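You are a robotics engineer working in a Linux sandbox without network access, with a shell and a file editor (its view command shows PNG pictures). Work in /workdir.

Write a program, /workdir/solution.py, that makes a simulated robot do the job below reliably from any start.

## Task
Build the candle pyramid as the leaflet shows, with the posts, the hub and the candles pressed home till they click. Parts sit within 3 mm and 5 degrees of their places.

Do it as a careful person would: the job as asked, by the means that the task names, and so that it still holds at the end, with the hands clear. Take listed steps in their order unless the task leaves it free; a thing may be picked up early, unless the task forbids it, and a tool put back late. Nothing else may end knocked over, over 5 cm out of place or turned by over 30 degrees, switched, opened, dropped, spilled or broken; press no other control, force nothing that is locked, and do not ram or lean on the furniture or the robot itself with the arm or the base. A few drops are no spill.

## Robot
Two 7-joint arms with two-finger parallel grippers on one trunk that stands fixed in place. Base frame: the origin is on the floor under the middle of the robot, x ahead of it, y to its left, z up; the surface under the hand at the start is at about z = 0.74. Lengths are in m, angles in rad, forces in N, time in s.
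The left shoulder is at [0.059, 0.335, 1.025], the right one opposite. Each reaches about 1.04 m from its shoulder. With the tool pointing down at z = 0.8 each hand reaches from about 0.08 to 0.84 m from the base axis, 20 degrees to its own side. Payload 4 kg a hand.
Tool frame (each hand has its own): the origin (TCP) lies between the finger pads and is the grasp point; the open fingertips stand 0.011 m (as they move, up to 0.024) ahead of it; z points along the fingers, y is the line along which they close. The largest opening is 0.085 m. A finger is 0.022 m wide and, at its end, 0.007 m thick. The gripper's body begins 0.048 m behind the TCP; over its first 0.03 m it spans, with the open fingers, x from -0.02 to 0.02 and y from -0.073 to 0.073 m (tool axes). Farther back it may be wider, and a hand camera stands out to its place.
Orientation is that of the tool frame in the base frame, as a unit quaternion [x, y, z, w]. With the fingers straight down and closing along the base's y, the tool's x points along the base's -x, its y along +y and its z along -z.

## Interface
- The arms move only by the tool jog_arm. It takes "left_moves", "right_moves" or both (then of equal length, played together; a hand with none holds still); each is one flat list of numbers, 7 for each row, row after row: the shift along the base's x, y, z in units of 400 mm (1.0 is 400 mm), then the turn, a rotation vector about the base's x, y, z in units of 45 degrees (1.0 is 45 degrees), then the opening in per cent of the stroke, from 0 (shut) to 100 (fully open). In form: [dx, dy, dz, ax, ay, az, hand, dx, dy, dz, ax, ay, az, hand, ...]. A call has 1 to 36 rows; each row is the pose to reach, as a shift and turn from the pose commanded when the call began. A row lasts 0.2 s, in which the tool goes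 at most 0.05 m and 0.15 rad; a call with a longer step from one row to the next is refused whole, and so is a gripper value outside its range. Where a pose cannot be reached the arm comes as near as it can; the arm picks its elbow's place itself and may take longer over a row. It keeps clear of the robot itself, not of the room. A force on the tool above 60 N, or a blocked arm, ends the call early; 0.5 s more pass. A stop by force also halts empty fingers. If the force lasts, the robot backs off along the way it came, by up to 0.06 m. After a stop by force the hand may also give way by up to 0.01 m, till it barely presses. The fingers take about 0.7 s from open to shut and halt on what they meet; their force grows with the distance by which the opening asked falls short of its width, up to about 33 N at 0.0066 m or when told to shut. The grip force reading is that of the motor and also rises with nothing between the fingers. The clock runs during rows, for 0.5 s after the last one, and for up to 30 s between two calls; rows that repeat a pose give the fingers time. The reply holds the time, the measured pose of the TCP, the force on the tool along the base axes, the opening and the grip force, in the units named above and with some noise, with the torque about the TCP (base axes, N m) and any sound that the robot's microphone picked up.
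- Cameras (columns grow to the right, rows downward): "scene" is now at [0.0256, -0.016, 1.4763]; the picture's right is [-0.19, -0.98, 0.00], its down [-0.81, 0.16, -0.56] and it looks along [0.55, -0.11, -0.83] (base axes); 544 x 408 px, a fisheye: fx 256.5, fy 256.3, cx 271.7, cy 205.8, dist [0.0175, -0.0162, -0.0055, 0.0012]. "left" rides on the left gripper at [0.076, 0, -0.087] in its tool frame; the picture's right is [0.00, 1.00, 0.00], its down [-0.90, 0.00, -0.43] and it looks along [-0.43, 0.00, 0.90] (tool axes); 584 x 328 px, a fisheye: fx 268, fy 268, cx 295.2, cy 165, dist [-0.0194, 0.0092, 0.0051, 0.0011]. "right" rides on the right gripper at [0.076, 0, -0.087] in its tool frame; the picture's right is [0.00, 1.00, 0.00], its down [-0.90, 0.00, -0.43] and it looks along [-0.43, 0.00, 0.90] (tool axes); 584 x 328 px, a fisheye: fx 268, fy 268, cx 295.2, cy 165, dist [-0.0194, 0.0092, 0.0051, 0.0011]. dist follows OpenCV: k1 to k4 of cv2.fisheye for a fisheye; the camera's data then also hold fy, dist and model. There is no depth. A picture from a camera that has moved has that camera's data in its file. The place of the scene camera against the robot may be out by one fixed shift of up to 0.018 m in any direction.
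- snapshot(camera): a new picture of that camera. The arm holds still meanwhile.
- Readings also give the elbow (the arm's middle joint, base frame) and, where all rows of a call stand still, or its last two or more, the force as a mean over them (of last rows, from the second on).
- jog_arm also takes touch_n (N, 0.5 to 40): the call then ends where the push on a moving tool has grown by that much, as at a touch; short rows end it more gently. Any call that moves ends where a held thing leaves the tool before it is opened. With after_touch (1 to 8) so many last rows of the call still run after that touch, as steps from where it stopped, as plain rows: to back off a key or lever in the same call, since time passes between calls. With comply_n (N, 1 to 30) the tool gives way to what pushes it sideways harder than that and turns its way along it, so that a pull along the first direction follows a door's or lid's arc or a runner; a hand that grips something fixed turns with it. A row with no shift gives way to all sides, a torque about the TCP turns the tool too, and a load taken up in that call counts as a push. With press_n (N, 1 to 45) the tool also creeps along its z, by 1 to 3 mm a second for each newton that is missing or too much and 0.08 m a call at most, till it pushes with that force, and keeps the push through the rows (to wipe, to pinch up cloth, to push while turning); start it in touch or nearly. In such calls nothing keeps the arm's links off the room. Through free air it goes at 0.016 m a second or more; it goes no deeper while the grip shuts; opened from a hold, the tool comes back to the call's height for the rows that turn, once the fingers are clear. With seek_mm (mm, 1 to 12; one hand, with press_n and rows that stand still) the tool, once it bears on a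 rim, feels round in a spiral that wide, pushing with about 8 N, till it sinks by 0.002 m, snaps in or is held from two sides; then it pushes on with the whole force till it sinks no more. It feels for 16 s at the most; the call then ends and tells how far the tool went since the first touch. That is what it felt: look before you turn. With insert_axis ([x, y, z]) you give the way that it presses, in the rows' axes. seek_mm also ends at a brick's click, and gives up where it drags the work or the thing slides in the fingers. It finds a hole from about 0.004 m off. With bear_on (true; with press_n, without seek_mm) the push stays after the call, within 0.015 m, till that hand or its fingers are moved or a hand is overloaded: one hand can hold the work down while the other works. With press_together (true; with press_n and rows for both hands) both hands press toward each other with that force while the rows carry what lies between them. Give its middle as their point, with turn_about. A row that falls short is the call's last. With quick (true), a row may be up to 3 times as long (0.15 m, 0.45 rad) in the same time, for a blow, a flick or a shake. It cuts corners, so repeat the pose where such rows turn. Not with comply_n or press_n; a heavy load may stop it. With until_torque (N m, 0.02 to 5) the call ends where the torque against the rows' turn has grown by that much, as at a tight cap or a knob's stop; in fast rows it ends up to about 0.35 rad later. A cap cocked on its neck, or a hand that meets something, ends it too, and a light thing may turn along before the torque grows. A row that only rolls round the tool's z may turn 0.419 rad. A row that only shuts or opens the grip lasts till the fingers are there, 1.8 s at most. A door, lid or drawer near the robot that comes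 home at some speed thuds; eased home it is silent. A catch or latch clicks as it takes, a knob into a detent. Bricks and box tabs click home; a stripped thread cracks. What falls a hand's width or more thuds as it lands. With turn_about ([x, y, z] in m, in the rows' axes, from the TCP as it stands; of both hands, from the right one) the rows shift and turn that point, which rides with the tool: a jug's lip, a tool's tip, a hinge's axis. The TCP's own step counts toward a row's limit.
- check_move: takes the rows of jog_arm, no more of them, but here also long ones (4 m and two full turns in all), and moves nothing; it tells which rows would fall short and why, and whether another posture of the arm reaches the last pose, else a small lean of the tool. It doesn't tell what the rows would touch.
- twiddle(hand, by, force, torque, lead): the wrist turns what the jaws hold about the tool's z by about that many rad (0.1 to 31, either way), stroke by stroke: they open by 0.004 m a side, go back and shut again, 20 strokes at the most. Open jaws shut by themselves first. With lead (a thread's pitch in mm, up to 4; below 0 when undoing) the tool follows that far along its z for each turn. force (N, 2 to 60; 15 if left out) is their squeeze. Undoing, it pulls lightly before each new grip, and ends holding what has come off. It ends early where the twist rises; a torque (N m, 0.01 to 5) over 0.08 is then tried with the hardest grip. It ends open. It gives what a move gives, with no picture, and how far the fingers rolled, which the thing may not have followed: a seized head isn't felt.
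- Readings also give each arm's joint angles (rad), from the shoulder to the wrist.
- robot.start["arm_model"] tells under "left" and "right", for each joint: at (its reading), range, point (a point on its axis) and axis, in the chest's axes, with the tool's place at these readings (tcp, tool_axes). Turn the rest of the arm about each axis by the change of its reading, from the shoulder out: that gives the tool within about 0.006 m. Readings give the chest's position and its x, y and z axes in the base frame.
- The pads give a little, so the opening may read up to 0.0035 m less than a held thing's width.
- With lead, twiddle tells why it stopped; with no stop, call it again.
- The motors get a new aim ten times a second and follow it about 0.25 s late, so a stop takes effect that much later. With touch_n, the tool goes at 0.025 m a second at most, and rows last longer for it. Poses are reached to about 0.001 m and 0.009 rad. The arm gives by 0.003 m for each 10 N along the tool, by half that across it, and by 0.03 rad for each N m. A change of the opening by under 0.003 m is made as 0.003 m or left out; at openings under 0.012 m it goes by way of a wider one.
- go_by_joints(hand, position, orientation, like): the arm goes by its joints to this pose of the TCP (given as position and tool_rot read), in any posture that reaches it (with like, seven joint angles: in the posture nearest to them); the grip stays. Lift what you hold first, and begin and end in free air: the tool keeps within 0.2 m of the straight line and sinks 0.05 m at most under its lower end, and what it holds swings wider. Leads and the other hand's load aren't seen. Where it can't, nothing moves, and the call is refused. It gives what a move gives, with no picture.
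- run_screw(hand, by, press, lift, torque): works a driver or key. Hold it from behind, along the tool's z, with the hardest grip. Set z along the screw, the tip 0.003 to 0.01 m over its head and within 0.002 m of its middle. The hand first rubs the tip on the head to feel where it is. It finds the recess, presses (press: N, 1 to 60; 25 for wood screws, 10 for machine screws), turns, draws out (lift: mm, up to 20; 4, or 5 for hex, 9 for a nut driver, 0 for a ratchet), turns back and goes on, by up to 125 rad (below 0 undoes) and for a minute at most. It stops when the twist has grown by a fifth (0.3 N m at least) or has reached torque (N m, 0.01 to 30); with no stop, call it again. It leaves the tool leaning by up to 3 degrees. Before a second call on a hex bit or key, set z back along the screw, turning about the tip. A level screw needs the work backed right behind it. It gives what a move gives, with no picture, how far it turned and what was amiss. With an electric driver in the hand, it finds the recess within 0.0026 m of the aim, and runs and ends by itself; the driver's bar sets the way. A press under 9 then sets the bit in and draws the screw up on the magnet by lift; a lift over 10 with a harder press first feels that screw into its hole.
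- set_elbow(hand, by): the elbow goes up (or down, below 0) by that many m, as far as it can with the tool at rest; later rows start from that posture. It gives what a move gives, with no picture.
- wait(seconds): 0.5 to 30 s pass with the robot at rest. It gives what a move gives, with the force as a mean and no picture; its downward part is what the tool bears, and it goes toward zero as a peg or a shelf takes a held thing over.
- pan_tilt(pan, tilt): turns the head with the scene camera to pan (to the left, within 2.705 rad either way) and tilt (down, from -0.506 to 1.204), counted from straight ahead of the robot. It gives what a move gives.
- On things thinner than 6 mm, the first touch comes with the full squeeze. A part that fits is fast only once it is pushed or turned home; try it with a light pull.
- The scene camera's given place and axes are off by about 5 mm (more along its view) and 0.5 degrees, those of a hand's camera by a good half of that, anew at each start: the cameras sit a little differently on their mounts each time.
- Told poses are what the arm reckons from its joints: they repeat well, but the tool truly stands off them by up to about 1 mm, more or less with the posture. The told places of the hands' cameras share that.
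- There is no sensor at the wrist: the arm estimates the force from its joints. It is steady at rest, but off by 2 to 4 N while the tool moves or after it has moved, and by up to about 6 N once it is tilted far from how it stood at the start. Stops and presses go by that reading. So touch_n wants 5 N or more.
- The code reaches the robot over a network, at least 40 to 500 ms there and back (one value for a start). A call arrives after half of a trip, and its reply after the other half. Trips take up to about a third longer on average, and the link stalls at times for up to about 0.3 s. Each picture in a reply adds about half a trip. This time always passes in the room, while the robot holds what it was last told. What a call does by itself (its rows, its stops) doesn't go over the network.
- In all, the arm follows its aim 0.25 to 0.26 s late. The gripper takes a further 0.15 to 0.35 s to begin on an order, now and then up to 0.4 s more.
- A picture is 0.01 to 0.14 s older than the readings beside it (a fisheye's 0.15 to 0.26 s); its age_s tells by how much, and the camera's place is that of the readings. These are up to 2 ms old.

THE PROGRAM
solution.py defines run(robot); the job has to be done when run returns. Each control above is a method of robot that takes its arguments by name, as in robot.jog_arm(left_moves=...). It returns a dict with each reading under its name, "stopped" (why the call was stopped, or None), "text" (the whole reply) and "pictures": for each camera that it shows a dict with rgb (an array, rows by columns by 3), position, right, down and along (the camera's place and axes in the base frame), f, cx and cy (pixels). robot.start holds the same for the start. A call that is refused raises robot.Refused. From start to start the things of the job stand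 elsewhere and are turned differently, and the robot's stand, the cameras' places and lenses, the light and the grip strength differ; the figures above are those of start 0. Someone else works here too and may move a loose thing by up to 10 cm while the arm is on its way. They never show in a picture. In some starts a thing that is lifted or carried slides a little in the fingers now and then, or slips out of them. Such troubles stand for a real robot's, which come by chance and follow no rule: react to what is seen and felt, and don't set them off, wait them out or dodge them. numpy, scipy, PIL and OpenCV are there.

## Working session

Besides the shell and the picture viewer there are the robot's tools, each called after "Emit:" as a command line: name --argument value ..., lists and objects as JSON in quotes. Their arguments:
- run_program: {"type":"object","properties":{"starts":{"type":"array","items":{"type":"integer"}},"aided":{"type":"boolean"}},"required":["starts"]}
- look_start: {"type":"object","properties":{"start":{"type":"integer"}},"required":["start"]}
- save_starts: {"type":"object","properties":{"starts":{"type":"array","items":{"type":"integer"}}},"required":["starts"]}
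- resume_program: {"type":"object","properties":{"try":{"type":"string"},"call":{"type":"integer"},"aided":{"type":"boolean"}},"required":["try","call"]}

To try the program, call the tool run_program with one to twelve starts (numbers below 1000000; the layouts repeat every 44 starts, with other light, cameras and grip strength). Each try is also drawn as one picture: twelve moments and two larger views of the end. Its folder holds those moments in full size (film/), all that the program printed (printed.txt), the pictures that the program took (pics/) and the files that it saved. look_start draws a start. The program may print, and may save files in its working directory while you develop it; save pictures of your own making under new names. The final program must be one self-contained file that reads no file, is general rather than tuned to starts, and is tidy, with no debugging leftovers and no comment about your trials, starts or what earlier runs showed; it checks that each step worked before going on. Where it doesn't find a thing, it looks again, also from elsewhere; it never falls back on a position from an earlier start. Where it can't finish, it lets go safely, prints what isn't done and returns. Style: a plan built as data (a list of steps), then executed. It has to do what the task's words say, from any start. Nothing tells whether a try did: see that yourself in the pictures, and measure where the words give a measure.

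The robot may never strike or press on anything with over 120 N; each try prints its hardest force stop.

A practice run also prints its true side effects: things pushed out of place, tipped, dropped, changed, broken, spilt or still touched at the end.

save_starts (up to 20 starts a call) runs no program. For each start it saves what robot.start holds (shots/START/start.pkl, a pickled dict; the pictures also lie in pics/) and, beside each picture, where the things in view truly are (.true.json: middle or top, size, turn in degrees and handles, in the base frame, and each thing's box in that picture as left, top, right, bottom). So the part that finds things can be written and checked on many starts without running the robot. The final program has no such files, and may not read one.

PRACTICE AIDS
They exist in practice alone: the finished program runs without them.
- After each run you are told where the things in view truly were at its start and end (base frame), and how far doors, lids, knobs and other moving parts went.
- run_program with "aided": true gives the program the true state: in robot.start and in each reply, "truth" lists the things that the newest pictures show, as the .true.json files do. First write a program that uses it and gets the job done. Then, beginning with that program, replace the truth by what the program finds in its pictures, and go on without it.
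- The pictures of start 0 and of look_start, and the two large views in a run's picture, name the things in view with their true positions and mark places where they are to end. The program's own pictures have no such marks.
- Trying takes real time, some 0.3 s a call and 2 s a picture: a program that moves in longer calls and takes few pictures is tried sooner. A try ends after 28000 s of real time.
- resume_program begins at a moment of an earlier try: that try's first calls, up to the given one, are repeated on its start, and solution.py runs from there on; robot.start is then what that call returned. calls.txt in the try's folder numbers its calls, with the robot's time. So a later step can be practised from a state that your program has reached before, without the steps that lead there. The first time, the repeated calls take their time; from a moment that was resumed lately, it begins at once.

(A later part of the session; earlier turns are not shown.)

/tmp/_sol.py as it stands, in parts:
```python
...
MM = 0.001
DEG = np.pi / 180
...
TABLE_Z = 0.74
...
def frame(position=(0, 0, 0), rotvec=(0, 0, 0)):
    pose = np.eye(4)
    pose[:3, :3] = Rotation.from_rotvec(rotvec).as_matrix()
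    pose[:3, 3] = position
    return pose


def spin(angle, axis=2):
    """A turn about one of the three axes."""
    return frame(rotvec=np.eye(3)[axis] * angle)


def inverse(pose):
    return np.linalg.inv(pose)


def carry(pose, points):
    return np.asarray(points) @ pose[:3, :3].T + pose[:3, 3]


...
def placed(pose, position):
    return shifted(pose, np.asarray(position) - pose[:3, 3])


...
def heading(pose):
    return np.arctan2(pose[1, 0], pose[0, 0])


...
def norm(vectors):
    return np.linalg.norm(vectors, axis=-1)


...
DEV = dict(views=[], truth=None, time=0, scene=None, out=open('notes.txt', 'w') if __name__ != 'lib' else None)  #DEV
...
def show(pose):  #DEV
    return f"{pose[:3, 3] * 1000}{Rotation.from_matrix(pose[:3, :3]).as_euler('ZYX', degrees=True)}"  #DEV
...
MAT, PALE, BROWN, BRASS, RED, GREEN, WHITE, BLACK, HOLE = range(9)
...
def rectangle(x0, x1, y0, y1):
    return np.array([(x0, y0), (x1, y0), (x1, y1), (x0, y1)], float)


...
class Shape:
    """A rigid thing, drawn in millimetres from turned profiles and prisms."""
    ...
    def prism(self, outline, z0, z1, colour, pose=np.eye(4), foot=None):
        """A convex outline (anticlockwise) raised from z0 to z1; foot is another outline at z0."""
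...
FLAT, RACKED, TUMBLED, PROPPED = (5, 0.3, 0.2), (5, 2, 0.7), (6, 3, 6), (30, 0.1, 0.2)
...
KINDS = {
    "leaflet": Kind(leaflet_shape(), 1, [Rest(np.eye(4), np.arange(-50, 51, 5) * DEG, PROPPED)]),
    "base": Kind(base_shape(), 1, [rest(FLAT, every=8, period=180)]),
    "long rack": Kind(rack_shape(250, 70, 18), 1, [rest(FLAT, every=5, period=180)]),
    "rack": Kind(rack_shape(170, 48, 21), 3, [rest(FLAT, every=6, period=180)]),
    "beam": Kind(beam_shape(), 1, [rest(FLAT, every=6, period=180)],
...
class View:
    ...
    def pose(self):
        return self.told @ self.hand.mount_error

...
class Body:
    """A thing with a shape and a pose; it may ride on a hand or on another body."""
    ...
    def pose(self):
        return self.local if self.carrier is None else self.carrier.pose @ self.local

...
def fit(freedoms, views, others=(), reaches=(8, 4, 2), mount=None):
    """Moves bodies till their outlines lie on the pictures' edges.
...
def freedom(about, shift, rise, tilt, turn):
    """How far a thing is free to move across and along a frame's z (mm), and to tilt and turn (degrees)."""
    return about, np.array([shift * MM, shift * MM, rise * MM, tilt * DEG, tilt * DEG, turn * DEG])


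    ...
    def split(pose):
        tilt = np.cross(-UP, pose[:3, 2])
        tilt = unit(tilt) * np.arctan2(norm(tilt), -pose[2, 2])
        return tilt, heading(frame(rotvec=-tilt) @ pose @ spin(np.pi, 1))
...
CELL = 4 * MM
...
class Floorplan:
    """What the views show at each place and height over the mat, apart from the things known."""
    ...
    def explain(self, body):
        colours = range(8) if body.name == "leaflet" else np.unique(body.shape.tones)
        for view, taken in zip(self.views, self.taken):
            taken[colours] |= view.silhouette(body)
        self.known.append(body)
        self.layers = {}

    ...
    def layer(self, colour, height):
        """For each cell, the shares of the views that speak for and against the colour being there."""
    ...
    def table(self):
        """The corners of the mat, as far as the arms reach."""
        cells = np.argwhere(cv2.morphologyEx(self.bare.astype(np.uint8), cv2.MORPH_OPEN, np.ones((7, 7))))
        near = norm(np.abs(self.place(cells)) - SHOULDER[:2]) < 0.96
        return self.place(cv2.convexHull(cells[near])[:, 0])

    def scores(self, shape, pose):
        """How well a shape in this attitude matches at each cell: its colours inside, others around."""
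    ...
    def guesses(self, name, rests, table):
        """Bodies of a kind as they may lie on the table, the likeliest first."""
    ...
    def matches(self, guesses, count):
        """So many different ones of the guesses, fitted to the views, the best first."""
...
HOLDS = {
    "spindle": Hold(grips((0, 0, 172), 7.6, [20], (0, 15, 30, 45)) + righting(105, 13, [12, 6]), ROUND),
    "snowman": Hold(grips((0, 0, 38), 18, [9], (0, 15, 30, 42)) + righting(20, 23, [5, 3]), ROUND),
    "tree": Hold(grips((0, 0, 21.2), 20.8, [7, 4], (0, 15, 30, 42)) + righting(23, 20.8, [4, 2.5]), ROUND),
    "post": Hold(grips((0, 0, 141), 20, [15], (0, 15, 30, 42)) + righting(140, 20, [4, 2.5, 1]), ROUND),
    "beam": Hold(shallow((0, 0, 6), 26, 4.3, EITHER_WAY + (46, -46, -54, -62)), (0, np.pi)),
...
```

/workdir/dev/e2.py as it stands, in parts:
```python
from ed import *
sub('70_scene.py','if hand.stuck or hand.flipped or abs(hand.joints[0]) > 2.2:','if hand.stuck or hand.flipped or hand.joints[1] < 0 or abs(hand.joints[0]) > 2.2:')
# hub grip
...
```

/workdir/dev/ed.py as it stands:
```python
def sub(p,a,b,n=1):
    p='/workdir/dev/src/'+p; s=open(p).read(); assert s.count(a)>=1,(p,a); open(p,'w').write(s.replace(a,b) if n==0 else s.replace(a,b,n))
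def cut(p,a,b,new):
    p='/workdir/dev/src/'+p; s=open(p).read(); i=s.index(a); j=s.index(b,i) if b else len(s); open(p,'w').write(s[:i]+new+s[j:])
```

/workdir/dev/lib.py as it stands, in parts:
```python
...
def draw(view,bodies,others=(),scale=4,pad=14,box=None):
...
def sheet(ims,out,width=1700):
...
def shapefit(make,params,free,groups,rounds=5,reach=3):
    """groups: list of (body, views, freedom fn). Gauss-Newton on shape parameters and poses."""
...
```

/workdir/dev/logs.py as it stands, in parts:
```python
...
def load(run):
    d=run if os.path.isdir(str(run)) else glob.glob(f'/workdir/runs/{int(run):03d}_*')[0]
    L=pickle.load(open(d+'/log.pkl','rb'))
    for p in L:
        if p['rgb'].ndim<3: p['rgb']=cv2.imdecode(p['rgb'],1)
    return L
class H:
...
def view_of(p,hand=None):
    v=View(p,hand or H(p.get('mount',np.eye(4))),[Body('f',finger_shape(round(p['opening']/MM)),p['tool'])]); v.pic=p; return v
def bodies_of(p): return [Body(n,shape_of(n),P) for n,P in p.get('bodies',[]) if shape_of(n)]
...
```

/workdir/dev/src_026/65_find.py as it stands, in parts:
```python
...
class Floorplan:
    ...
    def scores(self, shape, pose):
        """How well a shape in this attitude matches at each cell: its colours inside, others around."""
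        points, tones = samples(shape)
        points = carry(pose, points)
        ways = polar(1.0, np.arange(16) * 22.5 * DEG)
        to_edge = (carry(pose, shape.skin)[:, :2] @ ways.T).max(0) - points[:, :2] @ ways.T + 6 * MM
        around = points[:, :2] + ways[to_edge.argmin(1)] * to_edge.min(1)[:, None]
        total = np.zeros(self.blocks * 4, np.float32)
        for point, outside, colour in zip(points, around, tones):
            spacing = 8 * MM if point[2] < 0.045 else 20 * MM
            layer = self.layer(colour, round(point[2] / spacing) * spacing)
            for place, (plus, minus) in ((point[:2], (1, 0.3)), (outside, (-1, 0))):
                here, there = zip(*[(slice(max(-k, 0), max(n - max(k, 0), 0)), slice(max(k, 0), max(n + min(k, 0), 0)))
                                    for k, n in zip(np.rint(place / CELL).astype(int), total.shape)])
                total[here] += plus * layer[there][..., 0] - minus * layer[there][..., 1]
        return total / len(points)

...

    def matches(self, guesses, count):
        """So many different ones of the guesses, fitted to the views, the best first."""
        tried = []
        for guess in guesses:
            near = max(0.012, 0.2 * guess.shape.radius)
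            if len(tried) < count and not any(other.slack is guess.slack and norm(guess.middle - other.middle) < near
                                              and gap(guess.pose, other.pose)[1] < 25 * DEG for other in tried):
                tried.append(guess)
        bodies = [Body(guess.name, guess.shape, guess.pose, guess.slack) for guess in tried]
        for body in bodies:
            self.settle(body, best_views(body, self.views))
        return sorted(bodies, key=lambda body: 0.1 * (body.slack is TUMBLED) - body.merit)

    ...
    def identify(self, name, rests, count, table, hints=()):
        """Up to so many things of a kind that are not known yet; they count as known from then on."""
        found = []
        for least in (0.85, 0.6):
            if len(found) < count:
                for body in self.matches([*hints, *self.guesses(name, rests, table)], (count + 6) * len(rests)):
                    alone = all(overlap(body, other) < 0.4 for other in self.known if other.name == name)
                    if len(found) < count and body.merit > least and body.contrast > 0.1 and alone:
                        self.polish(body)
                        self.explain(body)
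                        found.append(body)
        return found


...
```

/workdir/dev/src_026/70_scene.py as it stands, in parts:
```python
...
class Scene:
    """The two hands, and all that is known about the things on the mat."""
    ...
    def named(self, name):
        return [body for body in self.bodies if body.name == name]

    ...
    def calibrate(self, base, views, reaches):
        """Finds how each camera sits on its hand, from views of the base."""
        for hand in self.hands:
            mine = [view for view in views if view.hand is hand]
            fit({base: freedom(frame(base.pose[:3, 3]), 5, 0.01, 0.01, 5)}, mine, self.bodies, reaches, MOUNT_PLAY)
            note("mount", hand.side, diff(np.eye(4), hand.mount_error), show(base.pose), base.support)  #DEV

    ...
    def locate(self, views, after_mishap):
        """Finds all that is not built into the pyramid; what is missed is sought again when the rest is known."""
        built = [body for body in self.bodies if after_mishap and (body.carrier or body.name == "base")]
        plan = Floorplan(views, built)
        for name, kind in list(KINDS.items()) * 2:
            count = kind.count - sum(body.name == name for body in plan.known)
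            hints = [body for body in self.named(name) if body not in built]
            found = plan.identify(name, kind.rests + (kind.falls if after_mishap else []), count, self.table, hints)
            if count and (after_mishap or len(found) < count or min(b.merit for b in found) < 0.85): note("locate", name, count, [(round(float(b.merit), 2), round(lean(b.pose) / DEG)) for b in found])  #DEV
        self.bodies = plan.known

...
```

View /workdir/v/a.png

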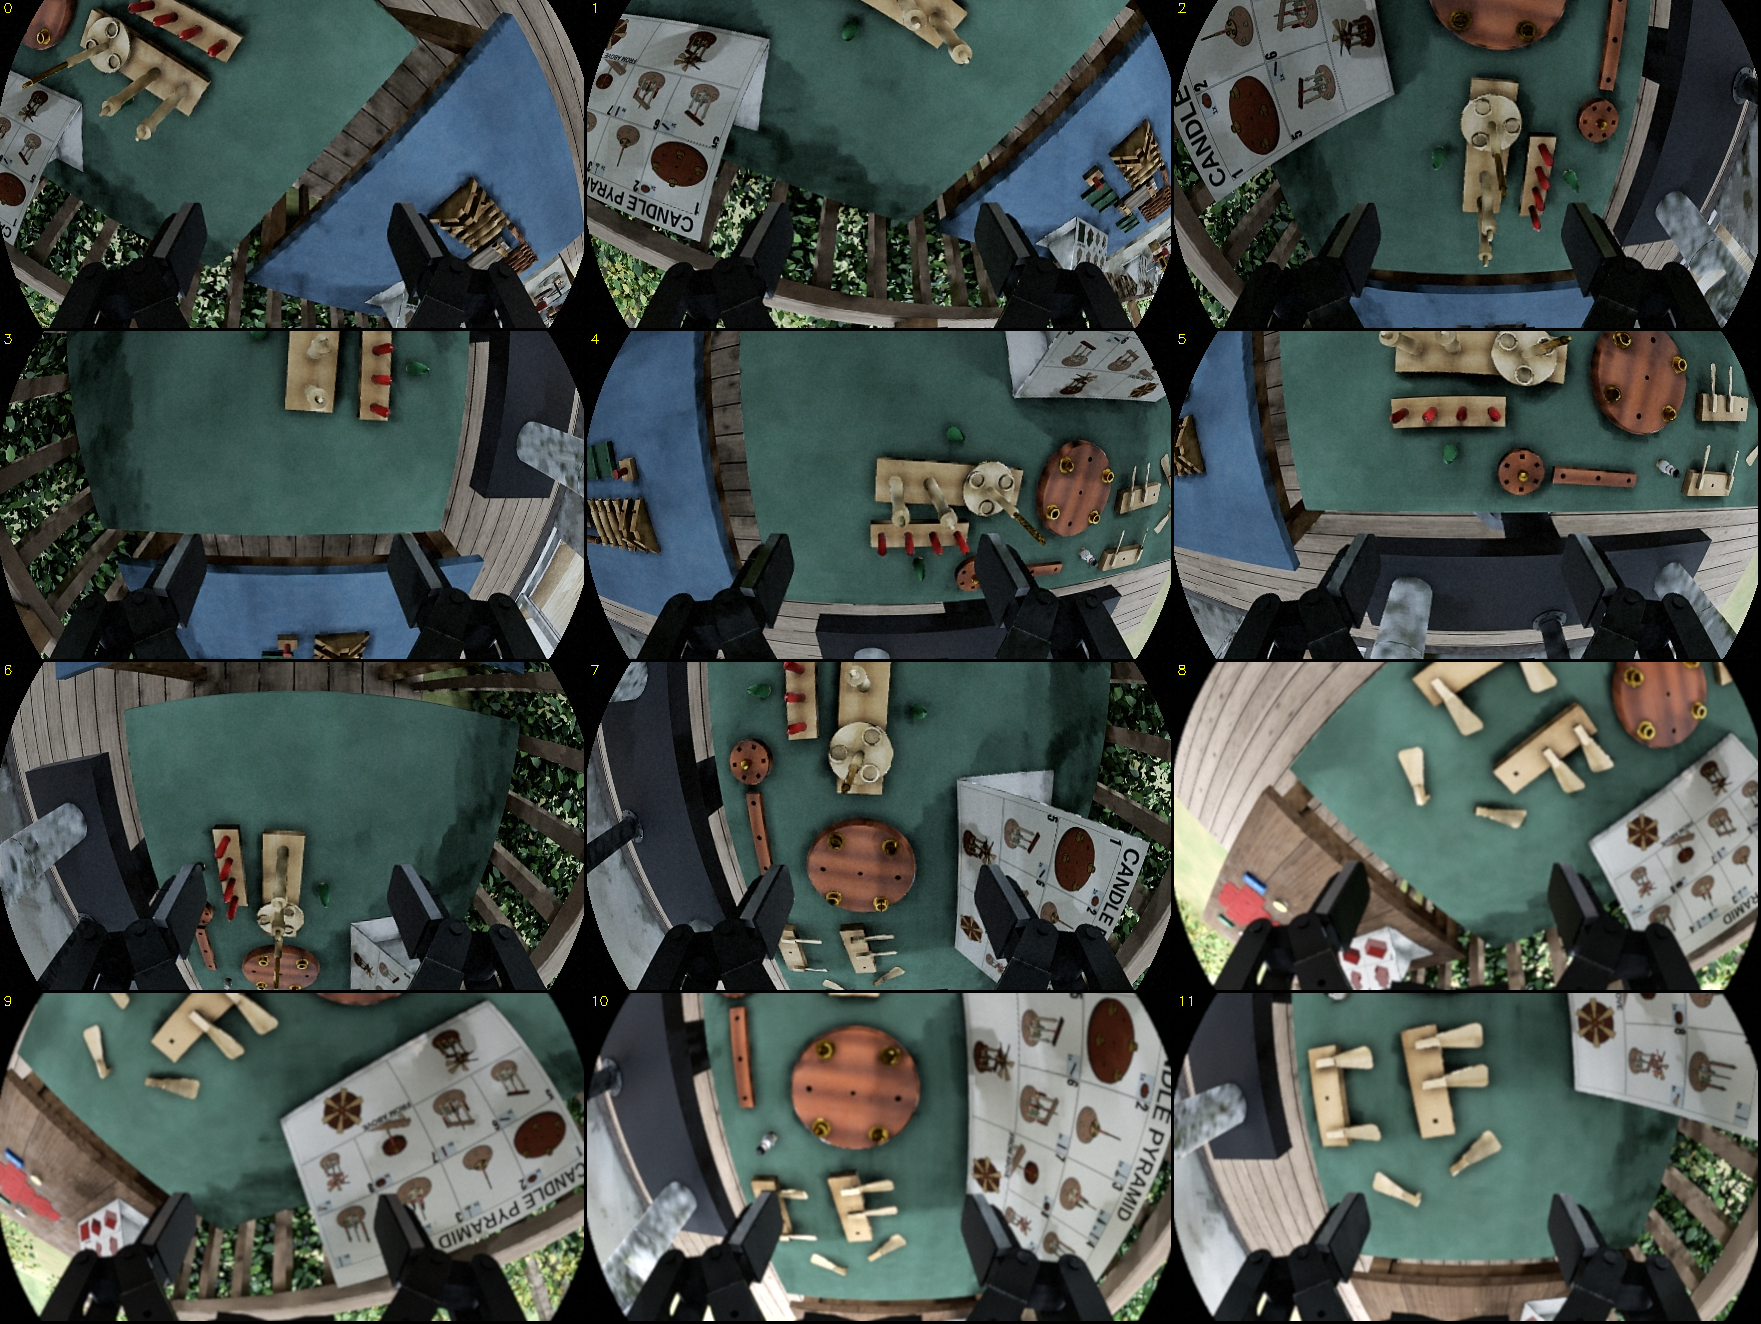

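```bash
cd /workdir/dev; export OMP_NUM_THREADS=1; cat > t60.py <<'E'
from logs import *
L=load('../runs/026_start26')
hs={s:H([p for p in L[16:24] if p['hand']==s][0]['mount']) for s in ('left','right')}
V=[view_of(p,hs[p['hand']]) for p in L[:16]]
plan=Floorplan(V); tb=plan.table(); print(tb.round(2).tolist())
B=bodies_of(L[16])
for b in B: print(b.name,show(b.pose))
cv2.imwrite('/workdir/v/a.png',cv2.resize(np.hstack([(plan.layer(MAT,0)[...,0]*255).astype(np.uint8),plan.bare*np.uint8(255)]),None,fx=2,fy=2))
for b in B:
    if b.name in ('leaflet','base','long rack','rack','beam','hub','spindle'): plan.explain(b)
G=plan.guesses('post',KINDS['post'].rests,tb)
for g in G[:20]: print(show(g.pose))
sc=plan.scores(KINDS['post'].shape,KINDS['post'].rests[0].pose)
for p in [(0.534,0.225),(0.53,0.30)]:
    i,j=((np.array(p)-plan.corner)/CELL).astype(int); print(sc[i-3:i+4,j-3:j+4])
for b in plan.matches(G,8): print(show(b.pose),b.support,b.contrast,b.seen)
E
python3 t60.py
```

```text
[[1.0, 0.51], [0.99, 0.53], [0.97, 0.53], [0.9, 0.54], [0.74, 0.54], [0.27, 0.53], [0.26, 0.13], [0.26, -0.16], [0.27, -0.7], [0.94, -0.7], [0.95, -0.7], [0.96, -0.68], [0.98, -0.6], [0.99, -0.58], [0.99, -0.56], [1.0, -0.48]]
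leaflet [ 713.74 -132.37  735.59][ 7.59 -1.68 -1.43]
base [520.72 -87.63 739.76][172.48   0.4   -0.12]
long rack [532.28 184.15 739.99][86.45 -0.06  0.  ]
rack [ 332.34 -340.36  740.87][90.26  0.21  0.79]
rack [ 503.   -327.17  740.45][98.37 -0.13  0.04]
rack [441.22 234.48 738.37][90.64 -0.14  0.03]
beam [335.15 -22.4  740.17][88.02  0.04  0.07]
hub [342.94 118.41 739.33][ 2.12 -0.11 -0.16]
spindle [527.8  123.88 744.19][ 6.37  0.03 -0.35]
post [536.74 279.36 745.05][ 0.01  0.26 -0.09]
post [ 898.03 -703.2   744.77][ 0.04 -0.62 -0.35]
candle [440.44 300.55 742.35][ 0.   -0.34  0.17]
candle [439.89 169.19 741.05][-0.08  0.27  0.77]
candle [440.13 212.75 741.41][-0.02 -0.03  0.3 ]
candle [439.71 256.24 742.75][-0.03  0.65 -0.41]
snowman [ 366.07 -169.09  740.19][ 0.01 -0.06  0.  ]
tree [374.49 232.7  739.66][-0.    0.08  0.06]
tree [612.61 186.13 740.  ][ 0.02 -0.06 -0.01]
vane [ 471.09 -538.48  752.55][155.28  10.55 -28.87]
vane [ 542.54 -477.15  753.88][ 36.49  11.06 -30.84]
vane [ 505.64 -327.1   762.1 ][ 8.49  0.76 -3.26]
vane [ 496.56 -267.6   762.1 ][ 8.26  1.02 -2.92]
vane [ 332.79 -401.09  761.44][ 0.16  0.9  -1.97]
vane [ 333.16 -281.03  763.05][ 0.01  1.31 -1.16]
[ 892. -696.  745.][0. 0. 0.]
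[ 364. -696.  745.][0. 0. 0.]
[536. 284. 745.][0. 0. 0.]
[ 264. -696.  745.][0. 0. 0.]
[ 396. -696.  745.][0. 0. 0.]
[ 460. -696.  745.][0. 0. 0.]
[ 412. -696.  745.][0. 0. 0.]
[ 312. -696.  745.][0. 0. 0.]
[ 984. -584.  745.][0. 0. 0.]
[ 520. -696.  745.][0. 0. 0.]
[ 480. -696.  745.][0. 0. 0.]
[ 288. -696.  745.][0. 0. 0.]
[ 332. -696.  745.][0. 0. 0.]
[ 576. -304.  745.][0. 0. 0.]
[540. 220. 745.][0. 0. 0.]
[ 544. -260.  745.][0. 0. 0.]
[972. 540. 745.][0. 0. 0.]
[ 964. -332.  745.][0. 0. 0.]
[ 380. -288.  745.][0. 0. 0.]
[ 992. -316.  745.][0. 0. 0.]
[[-0.07 -0.07 -0.06 -0.05 -0.04 -0.03 -0.02]
 [-0.05 -0.03 -0.02 -0.01 -0.    0.   -0.02]
 [-0.04 -0.02  0.01  0.03  0.02  0.01 -0.01]
 [-0.01  0.02  0.05  0.07  0.06  0.04  0.  ]
 [ 0.01  0.03  0.06  0.07  0.05  0.03 -0.  ]
 [ 0.03  0.07  0.08  0.08  0.06  0.03 -0.  ]
 [ 0.02  0.05  0.07  0.07  0.04  0.01 -0.01]]
[[-0.1  -0.13 -0.16 -0.17 -0.18 -0.18 -0.19]
 [-0.07 -0.11 -0.16 -0.18 -0.18 -0.17 -0.18]
 [-0.06 -0.11 -0.16 -0.18 -0.19 -0.19 -0.19]
 [-0.01 -0.07 -0.15 -0.18 -0.18 -0.19 -0.2 ]
 [ 0.04 -0.01 -0.07 -0.11 -0.13 -0.16 -0.18]
 [ 0.11  0.04 -0.03 -0.06 -0.07 -0.1  -0.14]
 [ 0.08  0.05  0.01 -0.01 -0.04 -0.06 -0.1 ]]
[536.79 279.38 745.04][ 0.01  0.24 -0.08] 0.7627236809526168 0.33741876107911445 599
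[ 896.92 -702.37  745.04][ 0.04 -0.31 -0.19] 0.5978010650308629 0.2152110939808992 294
[ 985.3  -587.4   747.28][-0.16  0.5  -0.69] 0.5151461227291356 0.06345343072544607 445
[ 365.12 -701.82  745.27][-0.33 -1.24 -0.15] 0.31372618745624675 0.0799634507177271 366
[ 396.25 -698.1   745.07][ 0.01 -0.04  0.13] 0.33038496774648957 0.03452164355713259 644
[ 262.44 -697.86  743.39][ 0.07  0.34 -0.2 ] 0.3284019094485017 0.03322412395321335 414
[ 313.02 -700.07  746.69][-0.65  0.44  0.41] 0.28578067491439263 0.02224810973746973 398
[ 463.08 -694.64  748.22][ 1.65 -2.27 -0.64] 0.28123889695710724 0.00994902700894322 738
```

View /workdir/v/a.png

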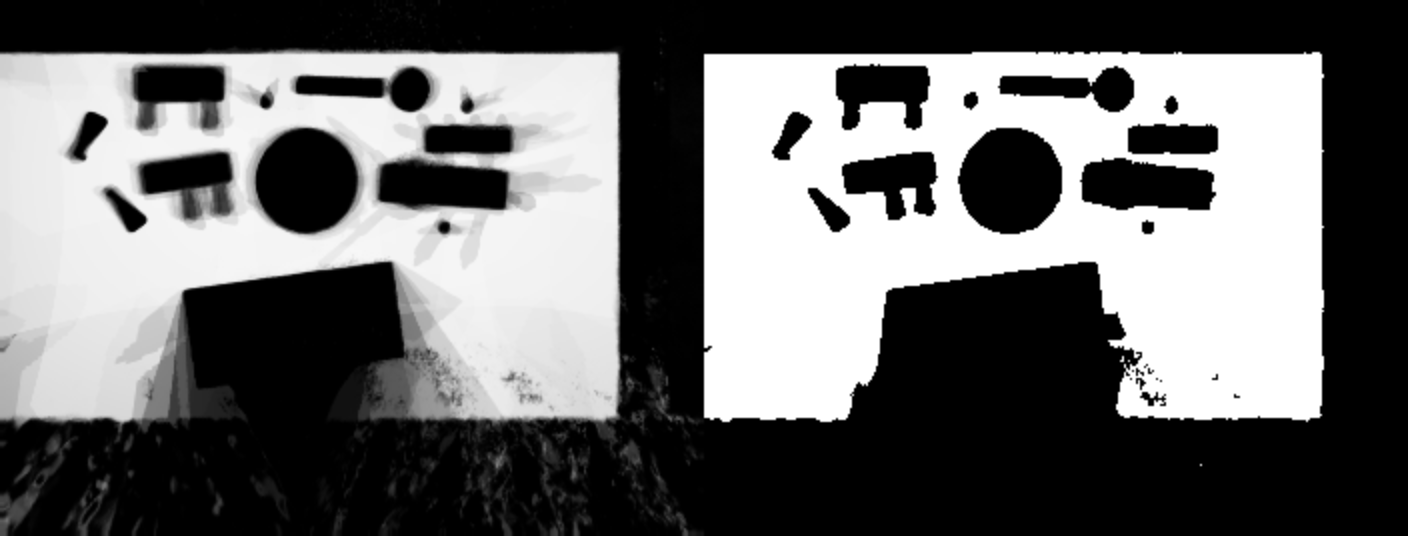

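```bash
cd /workdir/dev; export OMP_NUM_THREADS=1; ls ../runs | wc -l; ls -la ../runs/*/log.pkl | awk '{print $5,$9}' | tr '\n' ' '; df -h /workdir | tail -1; cat > t61.py <<'E'
from logs import *
seen=set()
os.makedirs('surveys',exist_ok=True)
for d in sorted(glob.glob('../runs/02*_start*/log.pkl'))[::-1]:
    s=int(d.split('start')[1].split('/')[0])
    if s in seen: continue
    seen.add(s)
    L=pickle.load(open(d,'rb'))[:25]
    pickle.dump(L,open(f'surveys/{s}.pkl','wb'))
    B=bodies_of(L[17]); R=[b for b in B if b.name=='long rack'][0]
    print(s,[(b.name[0],(carry(inverse(R.pose),b.pose[:3,3])*1000).round().tolist()[:2]) for b in B if b.name in('post','spindle')],end=' ')
    C=[b for b in B if b.name=='candle']; R=min([b for b in B if b.name=='rack'],key=lambda r:norm(r.middle-C[0].middle))
    print(sorted(round(carry(inverse(R.pose),b.pose[:3,3])[0]*1000) for b in C))
E
python3 t61.py; cat src/25_parts.py | sed -n 1,99p
```

```text
54
6901746 ../runs/005_start0/log.pkl 35223093 ../runs/006_start0/log.pkl 13280619 ../runs/007_start0/log.pkl 295609 ../runs/008_start0/log.pkl 10550208 ../runs/009_start0/log.pkl 16396829 ../runs/010_start0/log.pkl 28365990 ../runs/011_start0/log.pkl 9500164 ../runs/013_start0/log.pkl 8966353 ../runs/013_start1/log.pkl 9276132 ../runs/013_start11/log.pkl 8782603 ../runs/013_start14/log.pkl 10360384 ../runs/013_start15/log.pkl 9076249 ../runs/013_start16/log.pkl 9932991 ../runs/013_start17/log.pkl 9718419 ../runs/013_start18/log.pkl 8974125 ../runs/013_start19/log.pkl 9290500 ../runs/013_start3/log.pkl 9283647 ../runs/013_start4/log.pkl 9645396 ../runs/013_start5/log.pkl 23582593 ../runs/014_start0/log.pkl 22446667 ../runs/014_start4/log.pkl 22569922 ../runs/017_start16/log.pkl 121118205 ../runs/024_start15/log.pkl 86176123 ../runs/024_start20/log.pkl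 20182501 ../runs/024_start27/log.pkl 92441850 ../runs/025_start15/log.pkl 82310117 ../runs/025_start17/log.pkl 69432191 ../runs/025_start25/log.pkl 79585712 ../runs/025_start27/log.pkl 75777650 ../runs/026_start15/log.pkl 57063732 ../runs/026_start22/log.pkl 56671580 ../runs/026_start23/log.pkl 79899159 ../runs/026_start24/log.pkl 85534836 ../runs/026_start26/log.pkl 280963086 ../runs/026_start27/log.pkl 59229620 ../runs/026_start28/log.pkl 117840490 ../runs/026_start32/log.pkl /dev/vda        252G  4.5G   77G   6% /
32 [('s', [-60.0, 0.0]), ('p', [95.0, 1.0]), ('p', [40.0, -0.0])] [-66, -23, 23, 66]
28 [('s', [39.0, -142.0]), ('p', [40.0, 1.0]), ('p', [95.0, 0.0])] [-66, -22, 22, 66]
27 [('s', [-60.0, -1.0]), ('p', [40.0, -0.0]), ('p', [95.0, 0.0])] [-66, -22, 21, 65]
26 [('s', [-60.0, 1.0]), ('p', [95.0, 1.0]), ('p', [-863.0, -420.0])] [-65, -22, 22, 66]
24 [('s', [-60.0, -0.0]), ('p', [96.0, 0.0]), ('p', [40.0, 0.0])] [-66, -22, 23, 67]
23 [('s', [-11.0, -145.0]), ('p', [95.0, -1.0]), ('p', [40.0, 1.0])] [-66, -22, 22, 67]
22 [('s', [-60.0, -0.0]), ('p', [95.0, -0.0]), ('p', [41.0, -1.0])] [-66, -22, 22, 66]
15 [('s', [-79.0, -218.0]), ('p', [40.0, -1.0]), ('p', [96.0, 1.0])] [-66, -22, 21, 66]
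25 [('s', [-152.0, 262.0]), ('p', [95.0, 1.0]), ('p', [40.0, 0.0])] [-66, -22, 22, 66]
17 [('s', [194.0, -107.0]), ('p', [39.0, -0.0]), ('p', [95.0, -0.0])] [-66, -22, 22, 66]
20 [('s', [-93.0, -43.0]), ('p', [95.0, -0.0]), ('p', [39.0, -1.0])] [-67, -23, 21, 66]
# ---------------------------------------------------------------- the kit

POST_SEATS = [(68, 0), (-68, 0)]
CUP_SEATS = polar(78, np.array([54, 126, 234, 306]) * DEG)
RING_SEATS = polar(31, np.array([30, 150, 270]) * DEG)
VANE_RADIUS = 28
BASE_TOP = 24
STAGE_TOP = 26
HUB_TOP = 18.2
SWEEP = 0.117       # how far the vanes reach out over the base


def base_shape():
    shape = Shape(4).turned([(100, 0), (100, 16.5), (98.3, 20.5), (95.5, 23), (92, BASE_TOP)], BROWN)
    shape.step = 2
    shape.hole(circle(3.9), BASE_TOP)
    for at in POST_SEATS:
        shape.hole(circle(5.1, at), BASE_TOP)
    for at in CUP_SEATS:
        shape.turned([(14.5, BASE_TOP), (14.5, 26.5), (10.6, 26.5), (10.6, 37.5)], BRASS, at, under=False)
        shape.hole(circle(7.3, at), 37.5)
    return shape


def spindle_shape():
    shape = Shape().turned([(1.5, 0), (3.5, 3), (3.5, 20)], BRASS)
    shape.turned([(46.7, 20), (46.7, STAGE_TOP)], PALE)
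    shape.turned([(6.5, STAGE_TOP), (6.5, 120), (3.8, 124.5)], PALE, under=False)
    shape.turned([(3.8, 124.5), (3.8, 190.5), (2.8, 191), (2.8, 198.5), (1, 203)], BRASS, under=False)
    for at in RING_SEATS:
        shape.turned([(13.8, STAGE_TOP), (13.8, 32)], PALE, at, under=False).hole(circle(10.7, at), 32, PALE)
    return shape


def snowman_shape():
    shape = Shape().turned([(8.5, 0), (10, 2), (10, 8)], PALE)
    shape.ball(11.5, 17.7, WHITE).ball(9, 34.2, WHITE).ball(7, 47.4, WHITE, 55)
    shape.turned([(6.6, 41), (6.6, 44)], RED)
    return shape.turned([(8.3, 52.7), (8.3, 54.2), (4.9, 54.2), (4.9, 63)], BLACK)


def tree_shape():
    shape = Shape().turned([(8.5, 0), (10, 2), (10, 8)], PALE)
    tiers = [(12, 8.2), (5.7, 21.2), (10.4, 21.2), (5, 34), (8.2, 34), (4.3, 47), (6.2, 47), (0.5, 60.4)]
    return shape.turned(tiers, GREEN)


def post_shape():
    return Shape().turned([(3.5, 0), (5, 1.5), (5, 13), (10, 13), (10, 29), (6.8, 36), (9.4, 52), (7.2, 126.5),
                           (10, 132.5), (10, 148.2), (4, 148.2), (4, 161), (1.5, 165)], PALE)


def beam_shape():
    shape = Shape(3).prism(rectangle(-85, 85, -13, 13), 0, 12, BROWN)
    for at in POST_SEATS + [(0, 0)]:
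        shape.hole(circle(4.6, at), 12)
    return shape


def candle_shape():
    return Shape().turned([(5.3, 0), (6.9, 2), (6.9, 65.3), (1.8, 74)], RED)


def hub_shape():
    shape = Shape().turned([(37.6, 0), (37.6, HUB_TOP)], BROWN)
    shape.turned([(7.6, HUB_TOP), (7.6, 33), (1, 36)], BRASS, under=False)
    mouth = level(rectangle(VANE_RADIUS - 3.6, VANE_RADIUS + 3.6, -3.6, 3.6), 0)
    for k in range(6):
        shape.hole(carry(spin(k * 60 * DEG), mouth)[:, :2], HUB_TOP)
    return shape


def vane_shape():
    """Its origin is where the peg leaves the root block; the blade points along x."""
    shape = Shape(1.5).prism(rectangle(-5.8, 28, -5.9, 5.9), 0, 11.8, PALE)
    square = rectangle(-3.4, 3.4, -3.4, 3.4)
    shape.prism(square, -11.7, 0, PALE).prism(square, -13.7, -11.7, PALE, foot=square * 0.65)
    half = [(24.7, 9.3), (81.4, 20.5), (84.6, 19.1), (87.4, 16.3), (88.4, 12.8)]
    blade = np.array([(x, -y) for x, y in half] + half[::-1])
    return shape.prism(blade, -1, 1, PALE, frame((0, 0, 5.8), (30.3 * DEG, 0, 0)))


def pyramid_shape():
    """The room that the finished pyramid takes up, wherever its vanes stand."""
    shape = Shape().turned([(SWEEP / MM, 205), (SWEEP / MM, 233)], PALE)
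    return shape.prism(rectangle(-85, 85, -13, 13), 0, 176, PALE).turned([(85, 0), (85, 100)], PALE)


def rack_shape(length, width, height=18):
    return Shape(3).prism(rectangle(-length / 2, length / 2, -width / 2, width / 2), 0, height, PALE)


def leaflet_shape():
    """A folded card; its origin is the middle of its front foot, and it leans back along x."""
    sheet = rectangle(0, 1, -215, 215)
    shape = Shape(6).prism(sheet, 0, 308, WHITE, spin(28 * DEG, 1))
    return shape.prism(sheet, 0, 308, WHITE, frame((289, 0, 0), (0, -28 * DEG, 0)))
```

```bash
cd /workdir/dev; export OMP_NUM_THREADS=1; python3 - <<'E'
from ed import *
cut('65_find.py','            for place, (plus, minus) in','        return total / len(points)','''            shifts = np.rint(np.array([(0, 0), point[:2], outside]) / CELL).astype(int)
            size = (total.shape - np.ptp(shifts, axis=0)).clip(0)
            here, inner, outer = (tuple(map(slice, corner, corner + size)) for corner in shifts - shifts.min(0))
            total[here] += layer[inner][..., 0] - 0.3 * layer[inner][..., 1] - layer[outer][..., 0]
''')
sub('65_find.py','''                for body in self.matches([*hints, *self.guesses(name, rests, table)], (count + 6) * len(rests)):''','''                guesses = [*hints, *self.guesses(name, rests, table)]
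                for body in self.matches(guesses, len(hints) + (count + 6) * len(rests)):''')
sub('65_find.py','''    def matches(self, guesses, count):''','''    def racked(self, name):
        """Bodies of a kind as they would stand in the holes of the long rack."""
        kind = KINDS[name]
        return [Body(name, kind.shape, rack.pose @ frame((x * MM, 0, 0)) @ kind.rests[0].pose, RACKED)
                for rack in self.known if rack.name == "long rack" for x in RACK_HOLES.get(name, ())]

    def matches(self, guesses, count):''')
sub('25_parts.py','VANE_RADIUS = 28','RACK_HOLES = {"spindle": (60, -60), "post": (40, 95, -40, -95)}     # along the long rack, either way round\nVANE_RADIUS = 28')
sub('70_scene.py','if body not in built]\n','if body not in built] + plan.racked(name)\n')
E
cat > disc.py <<'E'
from logs import *
import seats
for f in sys.argv[1:]:
    L=pickle.load(open(f,'rb'))
    for p in L:
        if p['rgb'].ndim<3: p['rgb']=cv2.imdecode(p['rgb'],1)
    s=Scene(seats.R0); DEV['out']=open('/tmp/x.txt','w'); t=time.time()
    hs={h.side:h for h in s.hands}
    V=[view_of(p,hs[p['hand']]) for p in L[:16]]
    plan=Floorplan(V); s.table=plan.table()
    rough=plan.matches(plan.guesses("base", KINDS["base"].rests, s.table), 4)
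    s.calibrate(rough[0],V,(10,6,3,2)); s.locate(V,False)
    T={}
    for p in L[:16]:
        for x in p['truth'] or []: T[x['name'],*np.round(x['centre'],2)]=x
    miss=[(x['name'],np.round(x['centre'],2).tolist()) for x in T.values() if (n:=[k for k in HOLDS if k in x['name']]) and min([norm(b.middle-x['centre']) for b in s.named(n[0])]+[1])>0.008]
    print(f,round(time.time()-t),len(s.bodies),'MISS',miss,'low',[(b.name,round(float(b.merit),2)) for b in s.bodies if b.merit<0.95],flush=True)
E
(python3 disc.py surveys/*.pkl > /tmp/d1.txt 2>&1 &) ; python3 disc.py ../runs/013_*/log.pkl; sleep 5; cat /tmp/d1.txt
```

```text
../runs/013_start0/log.pkl 23 24 MISS [] low [('rack', 0.92), ('post', 0.91)]
../runs/013_start1/log.pkl 24 24 MISS [] low [('rack', 0.85), ('spindle', 0.94), ('post', 0.93), ('post', 0.92), ('tree', 0.93)]
../runs/013_start11/log.pkl 25 24 MISS [] low []
../runs/013_start14/log.pkl 23 24 MISS [] low [('rack', 0.95), ('spindle', 0.92)]
../runs/013_start15/log.pkl 23 24 MISS [] low [('spindle', 0.9), ('tree', 0.83)]
../runs/013_start16/log.pkl 30 24 MISS [] low [('leaflet', 0.87), ('rack', 0.82), ('spindle', 0.86)]
../runs/013_start17/log.pkl 22 24 MISS [] low [('rack', 0.9), ('rack', 0.93)]
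../runs/013_start18/log.pkl 22 24 MISS [] low [('rack', 0.92), ('spindle', 0.88), ('post', 0.88), ('tree', 0.79)]
../runs/013_start19/log.pkl 23 24 MISS [] low [('leaflet', 0.68), ('rack', 0.93), ('rack', 0.84), ('post', 0.91), ('post', 0.94), ('tree', 0.93)]
../runs/013_start3/log.pkl 30 24 MISS [] low [('rack', 0.88), ('rack', 0.82), ('spindle', 0.91), ('post', 0.81)]
../runs/013_start4/log.pkl 29 24 MISS [('wooden vane', [0.54, -0.17, 0.75])] low [('rack', 0.92)]
../runs/013_start5/log.pkl 25 24 MISS [] low [('post', 0.86), ('tree', 0.94)]
surveys/15.pkl 27 24 MISS [] low [('spindle', 0.92), ('tree', 0.78)]
surveys/17.pkl 22 24 MISS [] low [('leaflet', 0.74), ('rack', 0.88)]
surveys/20.pkl 23 24 MISS [] low [('rack', 0.92)]
surveys/22.pkl 23 24 MISS [] low [('leaflet', 0.78)]
surveys/23.pkl 25 24 MISS [] low [('leaflet', 0.73), ('rack', 0.81), ('post', 0.81)]
surveys/24.pkl 23 24 MISS [] low [('spindle', 0.92)]
surveys/25.pkl 23 24 MISS [] low []
surveys/26.pkl 22 24 MISS [] low [('leaflet', 0.64), ('rack', 0.88), ('spindle', 0.89), ('post', 0.92)]
surveys/27.pkl 21 24 MISS [] low [('rack', 0.93), ('spindle', 0.92)]
surveys/28.pkl 26 24 MISS [] low [('leaflet', 0.7), ('rack', 0.87), ('post', 0.9)]
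surveys/32.pkl 25 24 MISS [] low [('leaflet', 0.64), ('rack', 0.93)]
```

```bash
cd /workdir/dev; export OMP_NUM_THREADS=1; cat > t62.py <<'E'
from logs import *
ims=[]
for s,idx in ((26,(1,7,9)),(32,(1,7,9)),(28,(1,9,15))):
    L=pickle.load(open(f'surveys/{s}.pkl','rb'))
    for p in L: p['rgb']=cv2.imdecode(p['rgb'],1)
    B=bodies_of(L[17]); print(show(B[0].pose))
    hs={s:H([p for p in L[16:24] if p['hand']==s][0]['mount']) for s in ('left','right')}
    for i in idx:
        ims.append(draw(view_of(L[i],hs[L[i]['hand']]),[B[0]],B,scale=1,box=(0,0,584,328)))
sheet(ims,'/workdir/v/a.png',1770)
E
python3 t62.py
```

```text
[ 713.74 -132.37  735.59][ 7.59 -1.68 -1.43]
[ 864.3  -130.95  742.13][-1.91  0.84 -1.88]
[ 779.99 -111.49  737.39][-2.   -0.95 -2.16]
```

View /workdir/v/a.png

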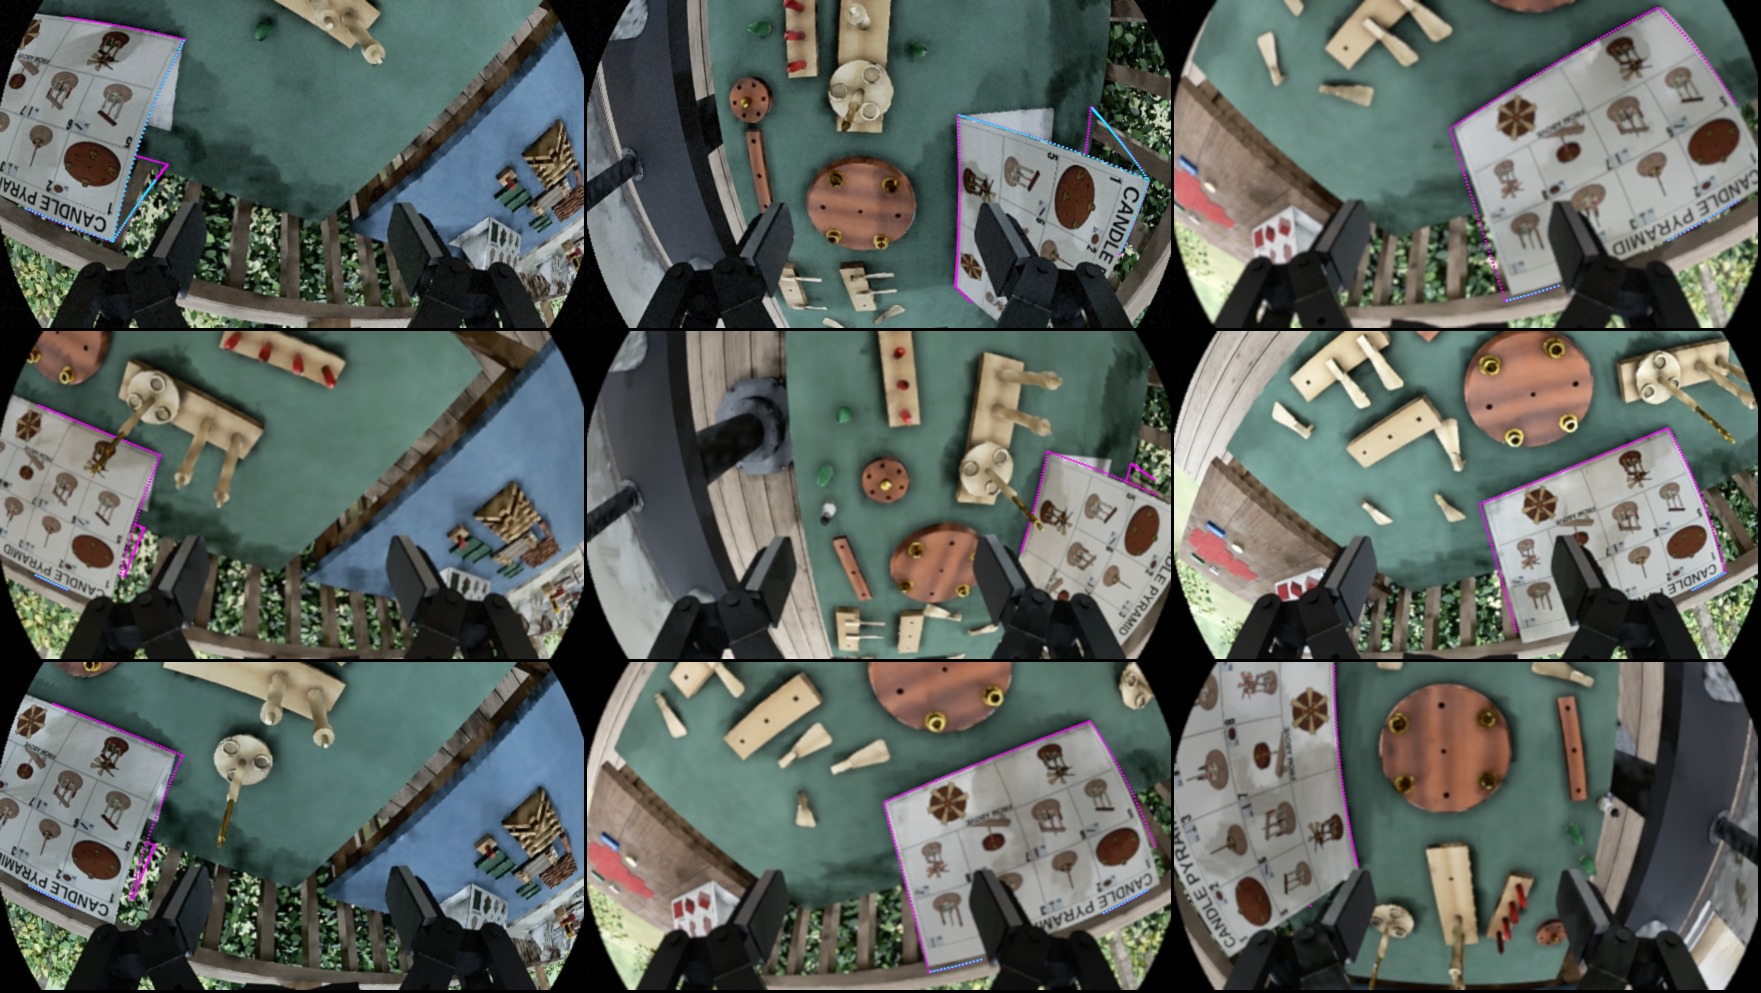

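```bash
cd /workdir/dev; export OMP_NUM_THREADS=1; cat > t63.py <<'E'
from logs import *
def make(w=215,l=308,a=28,f=170):
    sheet = rectangle(0, 1, -w, w)
    return Shape(6).prism(sheet, 0, l, WHITE, spin(a * DEG, 1)).prism(rectangle(0,f,-w,w),0,1,WHITE)
ims=[]
for s in (26,32,28,15,20,25,27):
    L=pickle.load(open(f'surveys/{s}.pkl','rb'))
    for p in L: p['rgb']=cv2.imdecode(p['rgb'],1)
    B=bodies_of(L[17]); b=B[0]; b.pose=placed(spin(heading(b.pose)),(*b.pose[:2,3],TABLE_Z))
    hs={s:H([p for p in L[16:24] if p['hand']==s][0]['mount']) for s in ('left','right')}
    V=[view_of(p,hs[p['hand']]) for p in L[:16]]
    res=[]
    for f in range(130,230,8):
        b.shape=make(f=f); fit({b:freedom(b.pose,10,1,1,3)},V,[],(8,5,3,2)); res.append((round(b.merit,2),f))
    m,f=max(res); print(s,m,f,show(b.pose))
    b.pose=placed(spin(heading(b.pose)),(*b.pose[:2,3],TABLE_Z))
    shapefit(make,dict(w=215,l=308,a=28,f=f),['w','l','a','f'],[(b,V,lambda b:freedom(b.pose,10,.1,.05,3))],rounds=10,reach=5)
    print(b.support,b.contrast)
    if s in (26,32,15):
        for i in (1,7,15): ims.append(draw(V[i],[b],B,scale=1,box=(0,0,584,328)))
sheet(ims,'/workdir/v/a.png',1770)
E
python3 t63.py
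```

```text
26 1.43 194 [ 709.58 -131.22  744.37][ 7.96  1.8  -0.08]
w=210.65(0.08), l=302.31(0.16), a=30.02(0.09), f=190.74(0.50) support [np.float64(0.86)]
0.8656754499639969 0.756187179303266
32 1.28 202 [ 865.27 -132.87  741.25][-0.52  0.89 -0.01]
w=210.89(0.10), l=303.15(0.46), a=28.82(0.16), f=195.41(0.79) support [np.float64(0.86)]
0.8567228855853578 0.6026010959132622
28 1.41 194 [ 776.26 -120.44  743.41][-0.8   1.11 -0.04]
w=210.34(0.09), l=303.48(0.29), a=29.52(0.13), f=192.65(0.66) support [np.float64(0.84)]
0.8407472060646283 0.7512952534110489
15 1.54 194 [ 904.76 -117.17  740.63][12.58  2.14  0.13]
w=211.65(0.12), l=304.41(0.43), a=29.38(0.14), f=193.97(0.66) support [np.float64(0.9)]
0.89687257724843 0.8368567459969928
20 1.47 130 [840.28  73.65 739.68][5.04 2.75 0.98]
w=210.46(0.10), l=303.16(0.35), a=29.24(0.12), f=123.88(1.01) support [np.float64(0.91)]
0.915557955247056 0.7570313566144778
25 1.49 202 [845.49 -22.23 741.5 ][2.71 3.95 0.9 ]
w=210.85(0.10), l=303.70(0.48), a=29.02(0.16), f=193.90(0.67) support [np.float64(0.9)]
0.9023719124900121 0.8206569331365045
27 1.54 194 [925.72 -94.07 740.11][7.4  2.61 0.97]
w=210.37(0.11), l=303.17(0.51), a=29.04(0.17), f=192.52(0.80) support [np.float64(0.9)]
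0.8989754272993087 0.808791979961871
```

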